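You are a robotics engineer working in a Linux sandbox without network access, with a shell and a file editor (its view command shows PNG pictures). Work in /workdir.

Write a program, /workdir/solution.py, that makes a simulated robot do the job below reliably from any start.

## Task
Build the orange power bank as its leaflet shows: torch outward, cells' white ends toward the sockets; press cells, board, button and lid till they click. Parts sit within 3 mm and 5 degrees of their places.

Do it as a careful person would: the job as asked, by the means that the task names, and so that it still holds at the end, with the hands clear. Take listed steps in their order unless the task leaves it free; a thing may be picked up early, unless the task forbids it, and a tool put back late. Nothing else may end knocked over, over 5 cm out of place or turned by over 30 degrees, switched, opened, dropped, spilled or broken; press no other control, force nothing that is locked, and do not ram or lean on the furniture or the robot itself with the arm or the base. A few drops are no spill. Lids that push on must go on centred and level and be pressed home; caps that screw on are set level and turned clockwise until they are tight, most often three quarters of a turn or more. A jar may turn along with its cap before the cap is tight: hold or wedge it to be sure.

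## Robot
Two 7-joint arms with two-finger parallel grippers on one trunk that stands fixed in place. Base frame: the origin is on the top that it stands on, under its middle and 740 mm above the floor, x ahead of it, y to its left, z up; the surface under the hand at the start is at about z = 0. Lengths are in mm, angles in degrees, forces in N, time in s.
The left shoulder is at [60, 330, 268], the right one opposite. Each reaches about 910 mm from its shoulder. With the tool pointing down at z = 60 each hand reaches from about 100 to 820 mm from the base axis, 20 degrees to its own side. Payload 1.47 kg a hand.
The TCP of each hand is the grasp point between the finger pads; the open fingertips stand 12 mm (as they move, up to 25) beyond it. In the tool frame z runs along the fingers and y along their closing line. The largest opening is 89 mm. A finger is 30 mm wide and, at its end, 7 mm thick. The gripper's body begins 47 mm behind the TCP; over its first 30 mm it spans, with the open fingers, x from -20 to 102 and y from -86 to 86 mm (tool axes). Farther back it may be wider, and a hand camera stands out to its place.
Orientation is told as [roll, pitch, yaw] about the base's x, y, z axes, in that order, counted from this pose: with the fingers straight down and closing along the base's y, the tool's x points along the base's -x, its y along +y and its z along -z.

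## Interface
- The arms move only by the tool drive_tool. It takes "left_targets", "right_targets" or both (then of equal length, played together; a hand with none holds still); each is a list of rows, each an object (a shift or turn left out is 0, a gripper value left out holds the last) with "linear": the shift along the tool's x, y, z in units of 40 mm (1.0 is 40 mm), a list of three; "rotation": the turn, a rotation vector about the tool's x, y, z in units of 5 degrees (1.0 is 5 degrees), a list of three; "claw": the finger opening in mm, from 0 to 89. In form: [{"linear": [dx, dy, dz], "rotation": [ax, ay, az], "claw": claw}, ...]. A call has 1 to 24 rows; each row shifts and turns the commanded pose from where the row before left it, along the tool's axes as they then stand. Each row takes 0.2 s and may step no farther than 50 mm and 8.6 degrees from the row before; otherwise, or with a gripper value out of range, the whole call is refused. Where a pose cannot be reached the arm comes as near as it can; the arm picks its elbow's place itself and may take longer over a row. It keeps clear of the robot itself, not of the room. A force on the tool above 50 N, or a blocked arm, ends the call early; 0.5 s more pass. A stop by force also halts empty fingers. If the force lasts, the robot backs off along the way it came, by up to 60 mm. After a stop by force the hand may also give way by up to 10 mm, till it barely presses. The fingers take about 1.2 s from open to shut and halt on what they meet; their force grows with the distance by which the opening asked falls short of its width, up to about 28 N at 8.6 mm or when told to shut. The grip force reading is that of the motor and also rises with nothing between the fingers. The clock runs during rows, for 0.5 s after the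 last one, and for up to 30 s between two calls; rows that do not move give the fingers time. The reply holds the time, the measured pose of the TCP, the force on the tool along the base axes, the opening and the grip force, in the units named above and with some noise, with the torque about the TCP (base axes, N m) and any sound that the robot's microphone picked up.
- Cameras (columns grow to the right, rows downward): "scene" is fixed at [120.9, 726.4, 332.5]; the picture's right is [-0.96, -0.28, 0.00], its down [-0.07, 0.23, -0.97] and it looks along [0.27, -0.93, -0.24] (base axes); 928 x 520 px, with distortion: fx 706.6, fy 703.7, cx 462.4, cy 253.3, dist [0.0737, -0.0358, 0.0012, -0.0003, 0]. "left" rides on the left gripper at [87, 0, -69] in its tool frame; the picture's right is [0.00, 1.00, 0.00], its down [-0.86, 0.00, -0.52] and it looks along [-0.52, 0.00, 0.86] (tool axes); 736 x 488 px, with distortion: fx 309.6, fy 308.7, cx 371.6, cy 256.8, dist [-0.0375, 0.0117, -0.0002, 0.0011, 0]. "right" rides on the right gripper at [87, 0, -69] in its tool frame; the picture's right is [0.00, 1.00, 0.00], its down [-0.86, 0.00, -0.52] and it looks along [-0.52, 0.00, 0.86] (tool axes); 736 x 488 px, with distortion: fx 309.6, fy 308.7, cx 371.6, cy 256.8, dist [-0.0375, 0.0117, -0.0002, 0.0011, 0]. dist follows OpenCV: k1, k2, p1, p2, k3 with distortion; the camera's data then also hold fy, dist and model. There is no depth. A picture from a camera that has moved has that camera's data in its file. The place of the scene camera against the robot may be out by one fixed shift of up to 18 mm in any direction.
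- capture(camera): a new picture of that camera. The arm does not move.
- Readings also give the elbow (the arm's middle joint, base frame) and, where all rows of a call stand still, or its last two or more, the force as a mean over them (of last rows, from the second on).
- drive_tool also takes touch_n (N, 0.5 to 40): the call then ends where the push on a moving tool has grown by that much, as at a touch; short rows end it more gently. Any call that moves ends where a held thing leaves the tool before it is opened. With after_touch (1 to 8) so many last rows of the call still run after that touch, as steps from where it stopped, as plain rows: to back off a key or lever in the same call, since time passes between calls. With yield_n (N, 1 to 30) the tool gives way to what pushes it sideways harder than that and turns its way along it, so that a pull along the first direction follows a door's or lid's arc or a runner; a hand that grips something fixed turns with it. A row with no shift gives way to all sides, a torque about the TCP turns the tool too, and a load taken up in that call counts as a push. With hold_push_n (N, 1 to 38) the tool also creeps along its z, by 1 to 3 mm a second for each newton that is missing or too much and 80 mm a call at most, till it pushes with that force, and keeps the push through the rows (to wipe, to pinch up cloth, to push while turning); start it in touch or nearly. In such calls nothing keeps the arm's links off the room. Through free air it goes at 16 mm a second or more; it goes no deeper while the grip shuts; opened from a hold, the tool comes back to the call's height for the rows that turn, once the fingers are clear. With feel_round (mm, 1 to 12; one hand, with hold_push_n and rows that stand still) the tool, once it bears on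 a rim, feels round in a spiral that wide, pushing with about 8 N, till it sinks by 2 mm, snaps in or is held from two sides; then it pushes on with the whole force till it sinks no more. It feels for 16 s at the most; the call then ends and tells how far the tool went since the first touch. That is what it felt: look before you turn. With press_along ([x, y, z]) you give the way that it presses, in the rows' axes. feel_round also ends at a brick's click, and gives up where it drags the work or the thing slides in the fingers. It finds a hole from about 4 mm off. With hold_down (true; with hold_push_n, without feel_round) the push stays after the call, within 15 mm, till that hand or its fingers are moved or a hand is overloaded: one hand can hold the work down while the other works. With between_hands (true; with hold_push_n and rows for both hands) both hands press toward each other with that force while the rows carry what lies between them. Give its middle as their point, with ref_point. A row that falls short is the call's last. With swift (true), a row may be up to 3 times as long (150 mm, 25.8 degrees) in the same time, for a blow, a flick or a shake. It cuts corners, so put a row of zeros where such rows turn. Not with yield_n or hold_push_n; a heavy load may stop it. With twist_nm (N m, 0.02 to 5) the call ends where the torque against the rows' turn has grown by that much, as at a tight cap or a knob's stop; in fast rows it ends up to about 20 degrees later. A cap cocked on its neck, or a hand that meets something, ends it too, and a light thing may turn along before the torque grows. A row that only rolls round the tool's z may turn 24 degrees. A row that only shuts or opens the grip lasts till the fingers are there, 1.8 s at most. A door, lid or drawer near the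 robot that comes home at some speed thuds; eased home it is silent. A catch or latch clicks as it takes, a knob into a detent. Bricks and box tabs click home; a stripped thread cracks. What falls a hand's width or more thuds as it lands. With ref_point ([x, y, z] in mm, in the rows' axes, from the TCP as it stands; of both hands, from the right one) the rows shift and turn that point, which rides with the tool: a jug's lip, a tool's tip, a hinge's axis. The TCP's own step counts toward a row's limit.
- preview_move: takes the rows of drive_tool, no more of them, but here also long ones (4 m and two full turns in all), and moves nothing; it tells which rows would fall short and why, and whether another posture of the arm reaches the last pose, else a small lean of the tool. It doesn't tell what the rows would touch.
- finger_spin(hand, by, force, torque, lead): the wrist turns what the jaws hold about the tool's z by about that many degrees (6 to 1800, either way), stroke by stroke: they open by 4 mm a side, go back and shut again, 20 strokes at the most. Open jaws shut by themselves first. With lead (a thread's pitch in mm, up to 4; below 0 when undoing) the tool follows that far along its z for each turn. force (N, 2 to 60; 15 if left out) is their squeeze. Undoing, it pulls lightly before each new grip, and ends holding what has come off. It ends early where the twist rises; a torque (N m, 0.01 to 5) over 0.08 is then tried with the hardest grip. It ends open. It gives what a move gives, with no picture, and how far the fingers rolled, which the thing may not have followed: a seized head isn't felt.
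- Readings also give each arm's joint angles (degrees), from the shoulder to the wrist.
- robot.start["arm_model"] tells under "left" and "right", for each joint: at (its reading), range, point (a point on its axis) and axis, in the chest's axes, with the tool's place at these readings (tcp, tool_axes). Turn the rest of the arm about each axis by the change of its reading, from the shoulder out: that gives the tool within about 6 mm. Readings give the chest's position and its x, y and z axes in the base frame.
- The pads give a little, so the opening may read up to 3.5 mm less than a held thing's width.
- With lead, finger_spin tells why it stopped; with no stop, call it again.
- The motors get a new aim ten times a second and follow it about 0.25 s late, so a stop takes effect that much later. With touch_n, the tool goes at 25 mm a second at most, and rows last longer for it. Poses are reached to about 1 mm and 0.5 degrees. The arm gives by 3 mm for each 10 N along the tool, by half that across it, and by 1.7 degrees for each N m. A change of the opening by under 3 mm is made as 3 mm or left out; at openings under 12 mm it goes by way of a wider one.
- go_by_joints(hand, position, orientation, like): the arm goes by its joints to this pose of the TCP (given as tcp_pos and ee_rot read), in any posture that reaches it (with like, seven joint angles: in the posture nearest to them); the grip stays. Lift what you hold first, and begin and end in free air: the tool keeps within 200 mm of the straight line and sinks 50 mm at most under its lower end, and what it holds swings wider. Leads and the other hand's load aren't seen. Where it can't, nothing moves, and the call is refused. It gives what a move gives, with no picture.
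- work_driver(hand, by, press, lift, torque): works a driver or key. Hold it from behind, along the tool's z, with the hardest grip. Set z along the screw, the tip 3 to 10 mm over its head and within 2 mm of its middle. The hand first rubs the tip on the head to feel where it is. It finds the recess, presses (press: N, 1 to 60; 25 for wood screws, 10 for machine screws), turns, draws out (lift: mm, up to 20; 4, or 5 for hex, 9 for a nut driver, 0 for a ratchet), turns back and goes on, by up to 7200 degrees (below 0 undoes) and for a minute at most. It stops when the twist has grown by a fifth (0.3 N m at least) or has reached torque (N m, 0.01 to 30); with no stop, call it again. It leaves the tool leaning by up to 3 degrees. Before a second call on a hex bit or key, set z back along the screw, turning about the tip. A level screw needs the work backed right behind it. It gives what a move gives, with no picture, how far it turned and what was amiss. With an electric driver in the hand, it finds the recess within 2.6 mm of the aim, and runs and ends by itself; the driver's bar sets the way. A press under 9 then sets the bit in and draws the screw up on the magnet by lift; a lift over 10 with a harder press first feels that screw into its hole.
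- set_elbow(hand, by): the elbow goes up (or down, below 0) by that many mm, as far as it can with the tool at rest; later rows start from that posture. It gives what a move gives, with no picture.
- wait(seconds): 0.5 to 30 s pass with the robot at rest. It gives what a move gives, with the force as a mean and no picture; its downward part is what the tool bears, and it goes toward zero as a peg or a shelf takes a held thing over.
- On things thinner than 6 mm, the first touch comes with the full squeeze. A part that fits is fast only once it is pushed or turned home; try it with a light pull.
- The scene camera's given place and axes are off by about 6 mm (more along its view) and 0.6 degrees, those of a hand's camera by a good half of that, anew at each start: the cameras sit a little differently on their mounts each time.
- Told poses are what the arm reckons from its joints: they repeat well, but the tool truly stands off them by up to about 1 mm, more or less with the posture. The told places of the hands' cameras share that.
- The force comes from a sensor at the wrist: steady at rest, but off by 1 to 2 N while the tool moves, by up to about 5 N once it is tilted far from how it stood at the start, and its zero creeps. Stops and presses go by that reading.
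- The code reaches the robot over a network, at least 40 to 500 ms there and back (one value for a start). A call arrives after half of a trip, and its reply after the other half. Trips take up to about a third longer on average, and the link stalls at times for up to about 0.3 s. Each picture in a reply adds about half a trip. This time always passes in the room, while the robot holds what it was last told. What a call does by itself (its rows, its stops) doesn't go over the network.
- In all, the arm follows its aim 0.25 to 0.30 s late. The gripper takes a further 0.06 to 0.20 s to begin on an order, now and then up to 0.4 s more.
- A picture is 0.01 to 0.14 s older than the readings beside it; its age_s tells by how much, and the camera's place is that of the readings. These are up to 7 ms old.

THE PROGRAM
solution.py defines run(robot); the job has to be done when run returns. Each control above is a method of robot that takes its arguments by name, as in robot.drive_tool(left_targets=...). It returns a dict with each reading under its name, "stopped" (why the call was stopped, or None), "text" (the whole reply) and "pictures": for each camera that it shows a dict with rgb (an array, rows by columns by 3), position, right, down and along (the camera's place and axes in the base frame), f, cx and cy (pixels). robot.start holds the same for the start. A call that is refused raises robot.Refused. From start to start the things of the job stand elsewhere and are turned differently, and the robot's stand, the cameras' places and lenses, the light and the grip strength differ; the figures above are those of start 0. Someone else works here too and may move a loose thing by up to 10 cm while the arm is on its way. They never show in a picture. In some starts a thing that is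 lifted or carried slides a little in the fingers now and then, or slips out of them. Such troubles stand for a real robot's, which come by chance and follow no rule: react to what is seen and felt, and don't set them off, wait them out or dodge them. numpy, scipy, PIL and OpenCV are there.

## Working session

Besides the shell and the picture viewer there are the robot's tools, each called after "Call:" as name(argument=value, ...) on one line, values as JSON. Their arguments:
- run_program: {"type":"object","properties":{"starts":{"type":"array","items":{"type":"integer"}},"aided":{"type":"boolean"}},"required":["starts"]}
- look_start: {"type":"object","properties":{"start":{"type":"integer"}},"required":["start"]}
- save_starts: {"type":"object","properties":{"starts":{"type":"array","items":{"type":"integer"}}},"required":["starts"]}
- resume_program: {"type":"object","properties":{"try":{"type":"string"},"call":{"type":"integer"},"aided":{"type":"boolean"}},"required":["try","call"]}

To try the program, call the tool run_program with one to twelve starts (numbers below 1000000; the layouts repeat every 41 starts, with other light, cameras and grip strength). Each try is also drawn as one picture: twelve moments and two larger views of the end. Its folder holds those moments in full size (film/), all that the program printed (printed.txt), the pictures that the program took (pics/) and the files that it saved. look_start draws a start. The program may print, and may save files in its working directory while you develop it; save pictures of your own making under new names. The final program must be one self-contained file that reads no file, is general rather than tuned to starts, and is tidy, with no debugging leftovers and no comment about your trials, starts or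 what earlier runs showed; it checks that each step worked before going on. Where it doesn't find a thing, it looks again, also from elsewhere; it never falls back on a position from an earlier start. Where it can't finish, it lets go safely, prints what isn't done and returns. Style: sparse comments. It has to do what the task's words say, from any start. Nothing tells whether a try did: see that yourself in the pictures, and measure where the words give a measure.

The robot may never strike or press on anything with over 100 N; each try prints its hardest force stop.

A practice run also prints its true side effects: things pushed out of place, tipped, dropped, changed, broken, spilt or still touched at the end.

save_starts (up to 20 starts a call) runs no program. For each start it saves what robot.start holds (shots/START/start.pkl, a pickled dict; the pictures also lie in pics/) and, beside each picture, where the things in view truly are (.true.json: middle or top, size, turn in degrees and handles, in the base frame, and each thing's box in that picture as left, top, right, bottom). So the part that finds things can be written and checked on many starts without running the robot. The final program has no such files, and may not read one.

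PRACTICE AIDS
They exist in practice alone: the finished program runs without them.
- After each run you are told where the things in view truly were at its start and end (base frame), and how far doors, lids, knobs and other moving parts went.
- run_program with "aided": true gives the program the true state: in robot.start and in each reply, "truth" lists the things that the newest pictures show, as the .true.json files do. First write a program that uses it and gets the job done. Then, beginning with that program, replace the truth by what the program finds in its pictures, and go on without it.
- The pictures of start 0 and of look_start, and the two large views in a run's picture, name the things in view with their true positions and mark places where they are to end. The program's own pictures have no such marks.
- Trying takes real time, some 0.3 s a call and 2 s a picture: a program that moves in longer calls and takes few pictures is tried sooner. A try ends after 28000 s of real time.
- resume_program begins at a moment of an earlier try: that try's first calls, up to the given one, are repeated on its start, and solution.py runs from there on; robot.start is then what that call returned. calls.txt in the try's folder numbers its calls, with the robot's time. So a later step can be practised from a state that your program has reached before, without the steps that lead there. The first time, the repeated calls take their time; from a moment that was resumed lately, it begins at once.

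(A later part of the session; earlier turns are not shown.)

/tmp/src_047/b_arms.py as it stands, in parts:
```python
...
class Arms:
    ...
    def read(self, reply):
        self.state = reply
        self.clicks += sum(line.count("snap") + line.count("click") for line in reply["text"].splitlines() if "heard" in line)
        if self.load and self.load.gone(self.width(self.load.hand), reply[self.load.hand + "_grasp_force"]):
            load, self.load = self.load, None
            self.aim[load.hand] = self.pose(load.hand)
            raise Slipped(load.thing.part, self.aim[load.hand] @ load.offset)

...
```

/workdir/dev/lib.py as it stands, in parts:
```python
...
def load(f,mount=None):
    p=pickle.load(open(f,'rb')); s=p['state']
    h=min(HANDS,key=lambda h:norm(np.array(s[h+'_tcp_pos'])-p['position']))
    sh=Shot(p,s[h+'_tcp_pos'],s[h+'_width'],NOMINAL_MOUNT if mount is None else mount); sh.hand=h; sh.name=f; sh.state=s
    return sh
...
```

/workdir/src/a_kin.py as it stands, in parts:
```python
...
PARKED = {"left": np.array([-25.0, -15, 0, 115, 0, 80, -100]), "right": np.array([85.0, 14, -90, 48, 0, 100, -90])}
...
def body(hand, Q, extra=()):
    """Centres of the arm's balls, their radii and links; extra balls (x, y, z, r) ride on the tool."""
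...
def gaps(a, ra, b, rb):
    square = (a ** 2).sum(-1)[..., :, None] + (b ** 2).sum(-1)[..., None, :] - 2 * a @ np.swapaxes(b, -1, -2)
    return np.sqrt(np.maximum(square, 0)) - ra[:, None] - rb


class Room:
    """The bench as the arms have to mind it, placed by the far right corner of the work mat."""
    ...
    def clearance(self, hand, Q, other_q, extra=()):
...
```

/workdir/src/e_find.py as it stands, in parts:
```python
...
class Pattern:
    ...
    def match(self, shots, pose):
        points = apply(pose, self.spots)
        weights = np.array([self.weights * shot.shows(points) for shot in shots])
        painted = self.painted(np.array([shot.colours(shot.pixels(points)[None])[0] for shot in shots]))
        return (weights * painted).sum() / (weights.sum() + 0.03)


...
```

View /workdir/runs/048_start50/film.png

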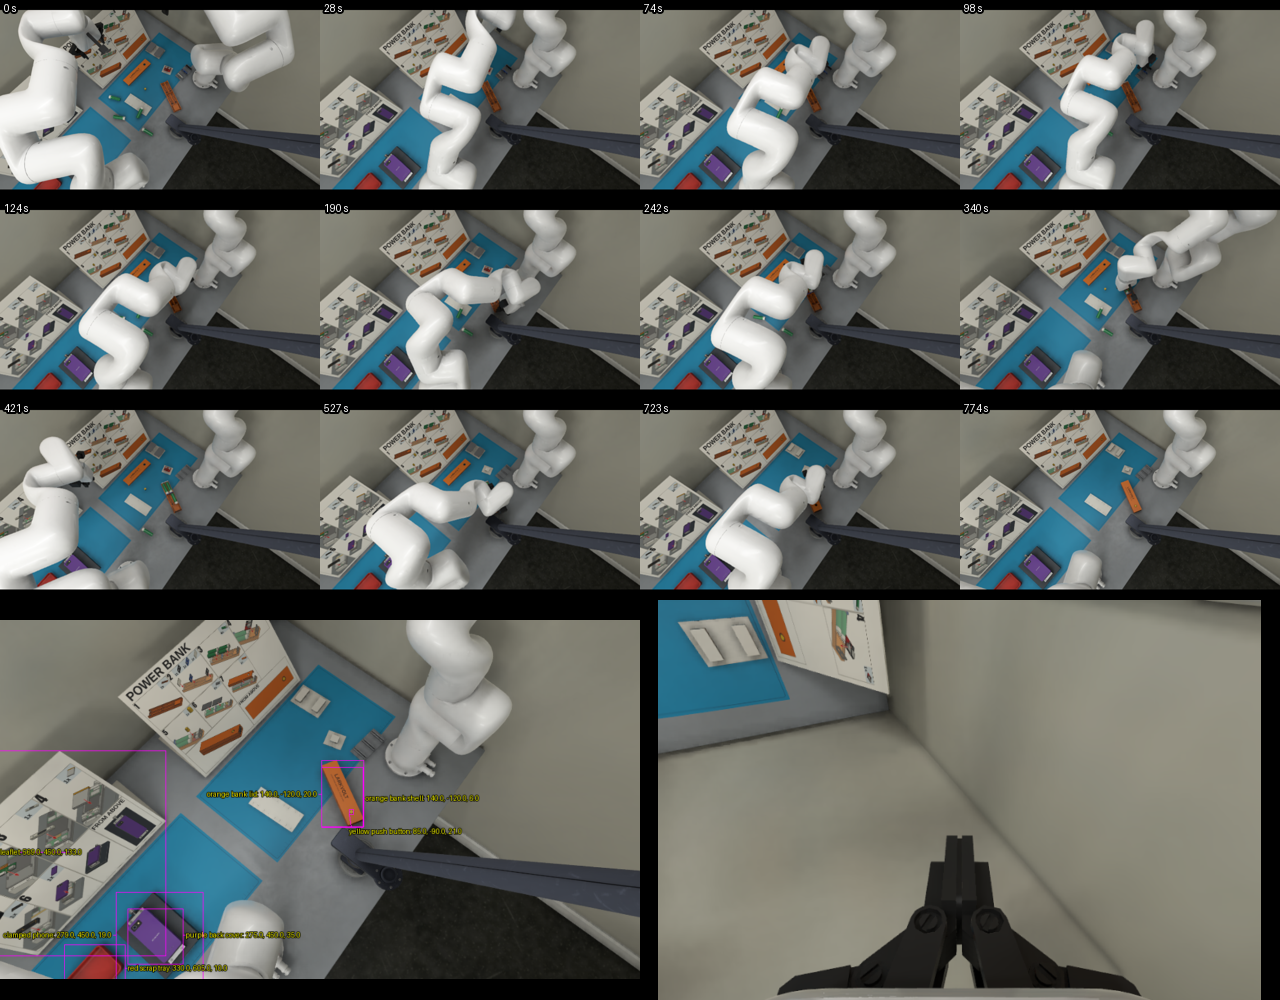

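```bash
cd /workdir && grep -E '^#238 ' runs/048_start50/log.txt | sed 's/.*q=//' | cut -c1-400; grep -h "leant" runs/010_start18/log.txt runs/044_start6/log.txt | grep -v ^ODD | sed 's/.* p=/p=/' | sed -E 's/ M=\[[^]]*\]//; s/ F=\[[^]]*\]//' | cut -c1-220; cat > /tmp/t.py <<'EOF'
exec(open('/workdir/dev/lib.py').read())
import re,pickle
M=pickle.load(open('runs/048_start50/meta.pkl','rb')); room=Room(M[max(M)]['room']); print(room.front,room.mat_right,room.wall)
for l in open('runs/048_start50/log.txt'):
    m=re.match(r'#(\d+) drive_tool right.* q=(\[.*?\])',l)
    if m and (232<=int(m[1])<=238 or 329<=int(m[1])<=337):
        q=np.array(eval(m[2])); P,r,k=body('right',q); P=P[0]
        w=P[:,1]-r-room.wall; i=np.argmin(np.where(k>1,w,999)); 
        j=np.argmin(np.where(k>1,P[:,0]-r,999))
        G=gaps(P[k>=4],r[k>=4],P[k<3],r[k<3]); a,b=np.unravel_index(G.argmin(),G.shape)
        print(m[1],'LEANT' if 'leant' in l else '     ','clear %.0f'%room.clearance('right',q,PARKED['left'])[0],'wall %.0f link %d at'%(w[i],k[i]),P[i].round(),'xmin %.0f'%(P[j,0]-r[j]),'self %.0f'%G.min(),k[k>=4][a],k[k<3][b])
EOF
python3 /tmp/t.py
```

```text
[45.3, -30.9, 15.8, 172.6, 12.3, 39.2, -103.6] ['the right forearm leant on something, up to 53 N', 'stopped in row 3 (right hand): the arm was blocked (forearm on something outside); the commanded pose is now the measured one']
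p=[313.6, -100.8, 82.4] r=[-0.4, -0.6, 32.7] w=88.8 g=0.1 q=[98.3, -16.7, -58.7, 153.6, -24.7, 37.3, -152.1] ['the right forearm leant on something, up to 36 N', 'stopped in row 3 (right hand): the arm was blocked (forea
p=[227.3, -200.2, 77.5] r=[-5.1, 13.1, -38.7] w=40.3 g=22.9 q=[29.7, -29.6, -0.7, 170.5, 12.9, 49.6, -122.1] dq=51.9 ['the right forearm leant on something, up to 27 N', 'stopped (right hand): the arm was blocked (forear
p=[236.4, -199.9, 79.6] r=[-4.1, 10.5, -40.0] w=40.3 g=22.3 q=[29.3, -30.3, 0.4, 170.7, 11.6, 47.8, -119.1] dq=67.4 ['the right forearm leant on something, up to 31 N', 'stopped (right hand): the arm was blocked (forearm
p=[230.3, -89.2, 106.7] r=[-6.9, -22.1, -32.3] w=40.3 g=22.9 q=[46.2, -15.1, 21.8, 153.9, -18.9, 52.5, -66.3] dq=0.4 ['the right forearm leant on something, up to 21 N']
452.0 -418.0 -491.0
232       clear -11 wall 3 link 3 at [  43. -443.  556.] xmin -85 self 53 4 2
233       clear 0 wall 14 link 3 at [  54. -432.  560.] xmin -81 self 52 4 2
234       clear 13 wall 27 link 3 at [  66. -419.  564.] xmin -77 self 51 4 2
235       clear 13 wall 27 link 3 at [  66. -419.  564.] xmin -77 self 50 4 2
236       clear 14 wall 28 link 3 at [  67. -418.  565.] xmin -76 self 51 4 2
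237       clear 5 wall 19 link 3 at [  59. -427.  562.] xmin -79 self 51 4 2
238 LEANT clear -8 wall 6 link 3 at [  46. -440.  557.] xmin -84 self 60 4 2
329       clear 33 wall 47 link 3 at [ 143. -399.  558.] xmin -72 self 71 4 2
330 LEANT clear -19 wall -5 link 3 at [ 127. -451.  545.] xmin -77 self 58 4 2
331 LEANT clear -7 wall 7 link 3 at [ 129. -439.  549.] xmin -76 self 57 4 2
332       clear 10 wall 24 link 3 at [ 132. -422.  554.] xmin -75 self 56 4 2
333       clear 8 wall 22 link 3 at [ 132. -424.  554.] xmin -75 self 56 4 2
334       clear 8 wall 22 link 3 at [ 132. -424.  554.] xmin -75 self 56 4 2
335       clear 9 wall 23 link 3 at [ 132. -423.  554.] xmin -75 self 56 4 2
336       clear -0 wall 14 link 3 at [ 130. -432.  552.] xmin -76 self 56 4 2
337 LEANT clear -19 wall -5 link 3 at [ 125. -451.  545.] xmin -78 self 57 4 2
```

```bash
cd /workdir && cat > dev/clr.py <<'EOF'
exec(open('/workdir/dev/lib.py').read())
import re,pickle,glob
for d in sorted(sum((glob.glob('runs/%s_*'%a) for a in sys.argv[2:]),[])):
    if not os.path.exists(d+'/meta.pkl'): continue
    M=pickle.load(open(d+'/meta.pkl','rb')); room=Room(M[max(M)]['room']); last=''; out=[]
    for l in open(d+'/log.txt'):
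        if l.startswith('>>'): last=l.split()[2]
        m=re.match(r'#(\d+) (\w+) (left|right).* q=(\[.*?\])',l)
        if m:
            q=np.array(eval(m[4])); c=room.clearance(m[3],q,None)[0]
            if c<float(sys.argv[1]):
                P,r,k=body(m[3],q); w=(P[0,:,1]-r-room.wall-14*(k<6))[k>1].min()
                out.append('%s%s:%s:%.0f%s'%(m[1],m[3][0],last,c,'W' if abs(w-c)<.1 else ''))
    if out: print(d[5:],*out[:14])
EOF
sed -i '1a import os' dev/clr.py; python3 dev/clr.py 2 043 044 046 047 048
```

```text
043_start10 102l:plan:0
044_start4 421r:plan:2W
044_start6 212r:shut:-22W 213r:shut:-22W
046_start3 422r:way:-1 423r:way:-1 424r:table:-2 425r:table:-2 426r:shut:-2 531r:way:2 532r:table:1 533r:table:1
047_start7 848r:plan:2W 858r:shut:-14W
048_start50 232r:paint:-11W 233r:paint:0W 238r:pressed:-8W 330r:paint:-19W 331r:paint:-7W 336r:pressed:-0W 337r:pressed:-19W
048_start55 605r:shut:1W
```

```bash
cd /workdir && ls && wc -l src/* && cat src/a_kin.py src/b_arms.py
```

```text
__pycache__
dev
mk.sh
pics
runs
shots
solution.py
src
start0
   367 src/a_kin.py
   123 src/b_arms.py
   279 src/c_see.py
   223 src/d_parts.py
   267 src/e_find.py
   709 src/f_job.py
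  1968 total
import collections
import contextlib
import copy
import functools
import heapq
import itertools

import cv2
import numpy as np
from scipy import ndimage
from scipy.spatial.transform import Rotation

HANDS = ("left", "right")
UP = np.array([0.0, 0.0, 1.0])
TOOL_DOWN = np.diag([-1.0, 1.0, -1.0])


class Trouble(Exception):
    """A step did not work out."""


class Barred(Trouble):
    """The arm cannot get there in the way that was planned."""


class Missing(Trouble):
    """Things are not where they were last seen."""


class Stuck(Trouble):
    """The part does not go in as it is held."""


class Slipped(Trouble):
    """What the hand held has left it."""

    def __init__(self, part, pose):
        super().__init__("the %s slipped out of the fingers" % part)
        self.part, self.pose = part, pose


# ---------------------------------------------------------------- geometry

def turn_about(axis, degrees):
    a = np.radians(degrees)
    i, j = (axis + 1) % 3, (axis + 2) % 3
    out = np.zeros(np.shape(a) + (3, 3))
    out[..., axis, axis] = 1
    out[..., i, i] = out[..., j, j] = np.cos(a)
    out[..., j, i] = np.sin(a)
    out[..., i, j] = -np.sin(a)
    return out


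def frame(pos=(0, 0, 0), rot=None):
    out = np.eye(4)
    out[:3, 3] = pos
    if rot is not None:
        out[:3, :3] = rot
    return out


def flat(x, y, z=0.0, yaw=0.0):
    return frame((x, y, z), turn_about(2, yaw))


def down(x, y, z, yaw=0.0):
    return frame((x, y, z), turn_about(2, yaw) @ TOOL_DOWN)


def twist(v):
    return frame(v[:3], Rotation.from_rotvec(v[3:], degrees=True).as_matrix())


def untwist(T):
    return np.r_[T[:3, 3], Rotation.from_matrix(T[:3, :3]).as_rotvec(degrees=True)]


def inv(T):
    return frame(-T[:3, :3].T @ T[:3, 3], T[:3, :3].T)


def apply(T, points):
    return np.asarray(points, float) @ T[:3, :3].T + T[:3, 3]


def raised(T, dz):
    return frame((0, 0, dz)) @ T


def yaw_of(T):
    return np.degrees(np.arctan2(T[1, 0], T[0, 0]))


def tilt_of(T):
    return np.degrees(np.arccos(np.clip(T[2, 2], -1, 1)))


def wrap(degrees, period=360.0):
    return (degrees + period / 2) % period - period / 2


def norm(v):
    return np.linalg.norm(v, axis=-1)


def unit(v):
    return v / (norm(v)[..., None] + 1e-12)


# ---------------------------------------------------------------- arm model

LIMITS = np.array([[-175, 175], [-116, 118], [-175, 175], [-3, 181], [-175, 175], [-95, 178], [-175, 175]], float)
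SHOULDER = {"left": np.array([60.0, 330, 268]), "right": np.array([60.0, -330, 268])}
SIGNS = {"left": np.array([-1.0, 1, -1, 1, -1, 1, -1]), "right": np.ones(7)}
UPPER, FORE, WRIST = np.array([52.5, 0, 293]), np.array([-77.5, 0, 342.5]), np.array([-76, 0, 246.8])
FLANGE = np.diag([-1.0, -1.0, 1.0])
JOINT_WEIGHT = np.array([1.0, 1.0, 0.7, 0.7, 0.5, 0.5, 0.25])
PARKED = {"left": np.array([-25.0, -15, 0, 115, 0, 80, -100]), "right": np.array([85.0, 14, -90, 48, 0, 100, -90])}

# Capsules (link, end, end, radius) of the right arm; the left one is its mirror image.
CAPSULES = [
    (0, (0, 0, -240), (0, 0, -130), 60), (0, (0, 0, -100), (0, 0, -90), 54), (1, (0, 0, -60), (0, 0, -5), 46), (1, (0, -5, 0), (0, 80, 0), 47),
    (2, (0, 82, 0), (0, 82, 110), 46), (2, (0, 60, 112), (0, 0, 112), 47), (2, (0, 0, 140), (0, 0, 170), 44),
    (3, (0, 0, 190), (30, 15, 260), 42), (3, (52, 15, 293), (52, -85, 293), 45),
    (4, (0, -85, 0), (-77, -85, 70), 43), (4, (-77, -60, 70), (-77, 0, 70), 42), (4, (-77, 0, 100), (-77, 0, 170), 40),
    (5, (0, 0, -150), (0, -55, -80), 36), (5, (0, -62, -50), (0, -62, 0), 36),
    (6, (0, -40, 0), (0, 0, 0), 38), (6, (-25, 0, 5), (-76, 0, -5), 41), (6, (-76, 0, 20), (-76, 0, 90), 40),
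    (7, (0, -22, -125), (0, -22, -85), 35), (7, (0, 22, -125), (0, 22, -85), 35), (7, (0, -48, -75), (0, 48, -75), 22),
    (7, (87, 0, -72), (87, 0, -72), 21), (7, (40, 0, -112), (70, 0, -88), 10), (7, (-42, 0, -115), (-42, 0, -115), 24)]


def _balls():
    rows = []
    for link, a, b, radius in CAPSULES:
        count = 1 + int(np.ceil(norm(np.subtract(b, a)) / 32))
        rows += [(link, *p, radius) for p in np.linspace(a, b, count)]
    return np.array(rows)


BALLS = _balls()


def forward(hand, q):
    """Each link's rotation and origin; the last are the tool's."""
    a = np.asarray(q, float) * SIGNS[hand]
    rots = [np.broadcast_to(np.eye(3), a.shape[:-1] + (3, 3))]
    for i in range(7):
        rots.append(rots[-1] @ turn_about(1 if i % 2 else 2, a[..., i]))
    rots[7] = rots[7] @ FLANGE
    shoulder = np.broadcast_to(SHOULDER[hand], a.shape[:-1] + (3,))
    elbow = shoulder + rots[3] @ UPPER
    wrist = elbow + rots[4] @ FORE
    return rots, [shoulder] * 4 + [elbow, wrist, wrist, wrist + rots[6] @ WRIST]


def tool_at(hand, q):
    rots, origins = forward(hand, q)
    return frame(origins[7], rots[7])


def postures(hand, T, step=2.0):
    """All joint sets that give the tool pose T, sampled along the last joint."""
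    a7 = np.arange(-172, 172.1, step)
    R6 = T[:3, :3] @ FLANGE @ turn_about(2, -a7)
    reach = T[:3, 3] - R6 @ WRIST - SHOULDER[hand]
    c = (norm(reach) ** 2 - UPPER @ UPPER - FORE @ FORE) / (2 * norm(UPPER) * norm(FORE))
    ok = np.abs(c) < 1
    a7, R6, n = a7[ok], R6[ok], unit(reach[ok])
    a4 = np.degrees(np.arccos(c[ok]) + np.arctan2(UPPER[0], UPPER[2]) - np.arctan2(FORE[0], FORE[2]))
    bend = turn_about(1, a4)
    v = unit(UPPER + bend @ FORE)
    y = np.broadcast_to([0, 1.0, 0], v.shape)
    w = np.cross(v, y)
    k = (R6[:, :, 1] * n).sum(1)
    e1 = R6[:, :, 1] - k[:, None] * n
    cos = -(bend[:, :, 2] * v).sum(1) * k / ((bend[:, :, 2] * w).sum(1) * (norm(e1) + 1e-9))
    e1 = unit(e1)
    found = []
    for side in (1, -1):
        swivel = cos[:, None] * e1 + side * np.sqrt(np.clip(1 - cos ** 2, 0, 1))[:, None] * np.cross(n, e1)
        R3 = np.stack([n, np.cross(swivel, n), swivel], 2) @ np.stack([v, y, w], 1)
        M = np.swapaxes(R3 @ bend, 1, 2) @ R6
        a5, a6 = np.degrees([np.arctan2(-M[:, 0, 1], M[:, 1, 1]), np.arctan2(-M[:, 2, 0], M[:, 2, 2])])
        for s in (1, -1):
            a1, a2, a3 = np.degrees([np.arctan2(s * R3[:, 1, 2], s * R3[:, 0, 2]), s * np.arccos(np.clip(R3[:, 2, 2], -1, 1)),
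                                     np.arctan2(s * R3[:, 2, 1], -s * R3[:, 2, 0])])
            found.append(np.stack([a1, a2, a3, a4, a5, a6, a7], 1)[np.abs(cos) < 1] * SIGNS[hand])
    Q = np.vstack(found)
    return Q[((Q > LIMITS[:, 0] + 2) & (Q < LIMITS[:, 1] - 2)).all(1)]


def follow(hand, Q, T):
    """Joint sets after the least joint motion from Q to the tool pose T, and whether each got there."""
    Q = np.array(Q, float, ndmin=2)
    for _ in range(12):
        rots, origins = forward(hand, Q)
        miss = np.c_[T[:3, 3] - origins[7],
                     200 * Rotation.from_matrix(T[:3, :3] @ np.swapaxes(rots[7], 1, 2)).as_rotvec()]
        if norm(miss).max() < 0.05:
            break
        axes = np.stack([rots[i + 1][:, :, 1 if i % 2 else 2] * SIGNS[hand][i] for i in range(7)], 1)
        levers = origins[7][:, None] - np.stack(origins[1:], 1)
        J = np.concatenate([np.cross(axes, levers), 200 * axes], 2)
        stride = miss * np.minimum(1, 50 / (norm(miss) + 1e-9))[:, None]
        Q += np.degrees(J @ np.linalg.solve(np.swapaxes(J, 1, 2) @ J + 25 * np.eye(6), stride[..., None]))[..., 0]
    return Q, (norm(miss) < 1) & ((Q > LIMITS[:, 0] + 1.5) & (Q < LIMITS[:, 1] - 1.5)).all(1)


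def body(hand, Q, extra=()):
    """Centres of the arm's balls, their radii and links; extra balls (x, y, z, r) ride on the tool."""
    rots, origins = forward(hand, np.array(Q, float, ndmin=2))
    balls = BALLS * [1, 1, 1 if hand == "right" else -1, 1, 1]
    if len(extra):
        balls = np.vstack([balls, np.c_[np.full(len(extra), 7), extra]])
    links = balls[:, 0].astype(int)
    centres = np.concatenate([origins[i][:, None] + balls[links == i, 1:4] @ np.swapaxes(rots[i], 1, 2)
                              for i in range(8)], 1)
    return centres, balls[:, 4], links


def finger_balls(opening):
    half = opening / 2
    balls = ((0, half + 22, -55, 20), (0, half + 10, -25, 17), (0, half + 4, -2, 12), (-9, half + 2, 17, 7), (9, half + 2, 17, 7))
    return [(x, s * y, z, r) for s in (-1, 1) for x, y, z, r in balls]


def gaps(a, ra, b, rb):
    square = (a ** 2).sum(-1)[..., :, None] + (b ** 2).sum(-1)[..., None, :] - 2 * a @ np.swapaxes(b, -1, -2)
    return np.sqrt(np.maximum(square, 0)) - ra[:, None] - rb


class Room:
    """The bench as the arms have to mind it, placed by the far right corner of the work mat."""

    MAST = np.array([(0, 0, z, 20 + z / 60) for z in range(120, 900, 30)] + [(0, 0, 25, 52), (0, 0, 62, 42), (0, 0, 900, 100)]
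                    + [(x, y, 97, 15) for x in range(-100, 60, 26) for y in (-13, 13)], float)

    def __init__(self, corner):
        self.front, self.mat_right = corner
        self.wall = self.mat_right - 73
        self.left = self.mat_right + 690

    def clearance(self, hand, Q, other_q, extra=()):
        P, radii, links = body(hand, Q, extra)
        x, y, z = P[..., 0], P[..., 1], P[..., 2]
        leaflet = np.maximum(0.87 * (self.front + 14 - x) + 0.49 * z, z - 268)
        neighbours = np.maximum(self.left - y, z - 70)
        room = np.minimum.reduce([y - self.wall, leaflet, self.front + 230 - x, neighbours]) - radii - 14 * (links < 6)
        arm = (links > 1) & (np.arange(len(links)) < len(BALLS))
        worst = np.minimum(room[:, links > 1].min(1), (z - radii - 12 * (links < 7))[:, arm].min(1) - 10)
        other = HANDS[hand == "left"]
        fixed, fixed_radii = self.MAST[:, :3], self.MAST[:, 3]
        if other_q is not None:
            O, other_radii, _ = body(other, other_q, finger_balls(89))
            fixed, fixed_radii = np.vstack([fixed, O[0]]), np.r_[fixed_radii, other_radii]
        moving = links > 1
        radii = radii + 7 * (links < 7) * moving
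        worst = np.minimum(worst, gaps(P[:, moving], radii[moving], fixed, fixed_radii).min((1, 2)) - 2)
        near, far = links < 3, links > 4
        worst = np.minimum(worst, gaps(P[:, far], radii[far], P[:, near], radii[near]).min((1, 2)) - 3)
        near, far = (links == 3) | (links == 4), links == 7
        return np.minimum(worst, gaps(P[:, far], radii[far], P[:, near], radii[near]).min((1, 2)) + 7)


def strain(Q):
    """How awkward postures are: near limits, near singular, wrist turned over or elbow low."""
    edge = np.minimum(Q - LIMITS[:, 0], LIMITS[:, 1] - Q)
    return (2 * np.clip(14 - edge, 0, None).sum(-1) + 2 * np.clip(30 - np.abs(Q[..., 5]), 0, None)
            + 2 * np.clip(45 - Q[..., 3], 0, None) + 0.25 * np.abs(Q[..., 4]) + 0.05 * np.abs(Q[..., 2])
            + 0.5 * np.clip(np.abs(Q[..., 1]) - 60, 0, None))


def choose_posture(room, hand, poses, other_q, extra=(), near=None, step=2.0):
    """Best (cost, joint sets) for a chain of poses, the later ones reached by straight rows."""
    Q = postures(hand, poses[0], step)
    if not len(Q):
        return np.inf, None
    chain, cost, alive = [], np.zeros(len(Q)), np.ones(len(Q), bool)
    if near is not None:
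        cost += 0.12 * norm((Q - near) * JOINT_WEIGHT)
    for T in poses:
        if chain:
            Q, alive = follow(hand, Q, T)
        gap = room.clearance(hand, Q, other_q, extra)
        cost = cost + (strain(Q) + 0.06 * np.clip(45 - gap, 0, None) ** 2) / len(poses)
        alive &= (gap > 5) & (Q[:, 3] > 39)
        if not alive.any():
            return np.inf, None
        chain, cost, Q = [c[alive] for c in chain + [Q]], cost[alive], Q[alive]
    best = np.argmin(cost)
    return cost[best], [c[best] for c in chain]


def lowest(hand, Q, extra):
    centres, radii, links = body(hand, Q, extra)
    return (centres[..., 2] - radii)[:, links == 7].min(1)


def find_way(room, hand, start, goal, other_q, extra, rng, barred=()):
    """Joint sets from start to goal, with clear joint-straight stretches between them."""
    ends = np.array([start, goal])
    end_gap = room.clearance(hand, ends, other_q, extra)
    floor = min(34, lowest(hand, ends, extra).min() - 3)

    def price(i, j):
        a, b = nodes[i], nodes[j]
        if any(norm(a - p) < 3 and norm(b - q) < 3 for p, q in barred):
            return np.inf
        Q = np.linspace(a, b, 3 + int(norm((b - a) * JOINT_WEIGHT) / 2))
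        if lowest(hand, Q, extra).min() < floor:
            return np.inf
        away = norm((Q[:, None] - ends) * JOINT_WEIGHT)
        need = np.minimum(16, (end_gap - 2 + 0.25 * away).min(1))
        if (room.clearance(hand, Q, other_q, extra) < need).any():
            return np.inf
        return length[i, j] + 150 * max(0, forward(hand, Q)[0][7][:, 2, 2].max() + 0.9)

    nodes = list(ends)
    for spread in (0, 25, 45, 70, 100):
        if spread:
            for q in ends:
                for dz in (0.5 * spread, 2 * spread, 4 * spread):
                    lifted, ok = follow(hand, q, raised(tool_at(hand, q), dz))
                    nodes += list(lifted[ok])
            mix = rng.uniform(0, 1, (1500, 7)) * 0.4 + rng.uniform(-0.1, 0.7, (1500, 1))
            Q = np.clip(start + mix * (goal - start) + rng.normal(0, spread * 0.5, (1500, 7)), LIMITS[:, 0] + 4, LIMITS[:, 1] - 4)
            rots, origins = forward(hand, Q)
            ok = (origins[7][:, 2] > 100) & (origins[7][:, 2] < 750) & (origins[7][:, 0] > -420)
            Q = Q[ok][np.argsort(rots[7][ok, 2, 2] + rng.uniform(0, spread / 100, ok.sum()))][:300]
            nodes += list(Q[room.clearance(hand, Q, other_q, extra) > 25][:70])
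        N = np.array(nodes)
        length = norm((N[:, None] - N) * JOINT_WEIGHT) + 12
        done, heap, checks = {}, [(0.0, 0.0, 0, None, True)], 0
        while heap and 1 not in done and checks < 1500:
            _, cost, i, parent, checked = heapq.heappop(heap)
            if i in done:
                continue
            if not checked:
                checks += 1
                cost += price(parent, i) - length[parent, i]
                if np.isfinite(cost):
                    heapq.heappush(heap, (cost + 1.5 * length[i, 1] * (i != 1), cost, i, parent, True))
                continue
            done[i] = parent
            for j in range(len(N)):
                if j not in done:
                    total = cost + length[i, j]
                    heapq.heappush(heap, (total + 1.5 * length[j, 1] * (j != 1), total, j, i, False))
        if 1 in done:
            way, i = [], 1
            while i is not None:
                way.append(N[i])
                i = done[i]
            return way[::-1]
    return None


def in_stretches(hand, a, b):
    """Splits a joint-straight move until the tool keeps near a straight line, and tilts little, in each piece."""
    rots, origins = forward(hand, np.linspace(a, b, 13))
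    path, axes = origins[7], rots[7][:, :, 2]
    stray = norm(path - np.linspace(path[0], path[-1], 13)).max()
    if stray < 120 and path[:, 2].min() > min(path[0, 2], path[-1, 2]) - 25 and (axes @ axes[0]).min() > 0.8:
        return [b]
    return in_stretches(hand, a, (a + b) / 2) + in_stretches(hand, (a + b) / 2, b)



# ---------------------------------------------------------------- moving

def other(hand):
    return HANDS[hand == "left"]


class Arms:
    """Moves one hand at a time and keeps the newest readings."""

    def __init__(self, robot, room):
        self.robot, self.room = robot, room
        self.state = robot.start
        self.rng = np.random.default_rng(0)
        self.aim = {hand: self.pose(hand) for hand in HANDS}
        self.load = None
        self.clicks = 0

    def pose(self, hand):
        rot = Rotation.from_euler("xyz", self.state[hand + "_ee_rot"], degrees=True).as_matrix()
        return frame(self.state[hand + "_tcp_pos"], rot @ TOOL_DOWN)

    def joints(self, hand):
        return np.array(self.state[hand + "_joint angles"], float)

    def width(self, hand):
        return self.state[hand + "_width"]

    def force(self, hand):
        return np.array(self.state[hand + "_ft_force"], float)

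    def bulk(self, hand):
        return finger_balls(self.width(hand)) + (self.load.balls() if self.load and self.load.hand == hand else [])

    def read(self, reply):
        self.state = reply
        self.clicks += sum(line.count("snap") + line.count("click") for line in reply["text"].splitlines() if "heard" in line)
        if self.load and self.load.gone(self.width(self.load.hand), reply[self.load.hand + "_grasp_force"]):
            load, self.load = self.load, None
            self.aim[load.hand] = self.pose(load.hand)
            raise Slipped(load.thing.part, self.aim[load.hand] @ load.offset)

    def drive(self, hand, rows, **options):
        """Plays rows; returns why they were stopped, if they were."""
        for i in range(0, len(rows), 24):
            self.read(self.robot.drive_tool(**{hand + "_targets": rows[i:i + 24]}, **options))
            if self.state["stopped"]:
                self.aim[hand] = self.pose(hand)
                break
            for row in rows[i:i + 24]:
                self.aim[hand] = self.aim[hand] @ twist(np.r_[40 * np.array(row.get("linear", (0, 0, 0))),
                                                              5 * np.array(row.get("rotation", (0, 0, 0)))])
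        return self.state["stopped"]

    def rows(self, start, goal, stride):
        shift = goal[:3, 3] - start[:3, 3]
        turn = untwist(inv(start) @ goal)[3:]
        count = max(1, int(np.ceil(max(norm(shift) / stride, norm(turn) / 6))))
        axes = [start[:3, :3] @ twist(np.r_[0, 0, 0, turn * i / count])[:3, :3] for i in range(count)]
        return [{"linear": (shift @ R / count / 40).tolist(), "rotation": (turn / count / 5).tolist()} for R in axes]

    def line(self, hand, goal, stride=15.0, rest=0, **options):
        start = self.aim[hand]
        stopped = self.drive(hand, self.rows(start, goal, stride) + [{}] * rest, **options)
        if stopped and "row's line" in self.state["text"]:
            way = unit(goal[:3, 3] - start[:3, 3])
            self.aim[hand] = frame(way * (way @ (self.pose(hand) - start)[:3, 3])) @ start
        return stopped

    def open_line(self, hand, goal):
        """Whether the arm can go straight to this pose, clear of the room and of the robot."""
        start, Q = self.pose(hand), self.joints(hand)
        step = untwist(inv(start) @ goal)
        for part in (0.34, 0.67, 1.0):
            Q, ok = follow(hand, Q, start @ twist(part * step))
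            if not ok[0] or self.room.clearance(hand, Q, self.joints(other(hand)), self.bulk(hand))[0] < 1:
                return False
        return "short" not in self.robot.preview_move(**{hand + "_targets": self.rows(self.aim[hand], goal, 15.0)[:24]})["text"]

    def stray(self, hand, goal):
        """How far the tool stands beside a goal, along the tool's x and y."""
        return (((self.pose(hand) - goal)[:3, 3] * [1, 1, 0]) @ goal[:3, :3])[:2]

    def rise(self, hand):
        """Lifts a low hand straight up into free air."""
        lack = 45 - lowest(hand, self.joints(hand), self.bulk(hand))[0]
        if lack > 12:
            self.line(hand, raised(self.aim[hand], lack), 6)

    def claw(self, hand, opening):
        if abs(self.width(hand) - opening) > 1.5:
            self.drive(hand, [{"claw": float(opening)}, {}, {}])

    def travel(self, hand, goal):
        """Goes to a set of joint angles through free air."""
        barred = []
        for _ in range(6):
            here = self.joints(hand)
            if np.abs(here - goal).max() < 1.5:
                return
            way = find_way(self.room, hand, here, goal, self.joints(other(hand)), self.bulk(hand), self.rng, barred)
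            if way is None:
                break
            for a, b in zip(way, way[1:]):
                if not all(self.by_joints(hand, q) for q in in_stretches(hand, a, b)):
                    barred.append((a, b))
                    break
            else:
                return
        raise Barred("no clear way for the %s arm" % hand)

    def by_joints(self, hand, q, splits=3):
        T = tool_at(hand, q)
        angles = Rotation.from_matrix(T[:3, :3] @ TOOL_DOWN).as_euler("xyz", degrees=True)
        try:
            self.read(self.robot.go_by_joints(hand=hand, position=T[:3, 3].tolist(), orientation=angles.tolist(), like=q.tolist()))
        except self.robot.Refused:
            return splits > 0 and all(self.by_joints(hand, p, splits - 1) for p in ((self.joints(hand) + q) / 2, q))
        self.aim[hand] = self.pose(hand) if self.state["stopped"] else T
        return not self.state["stopped"] and np.abs(self.joints(hand) - q).max() < 15
```

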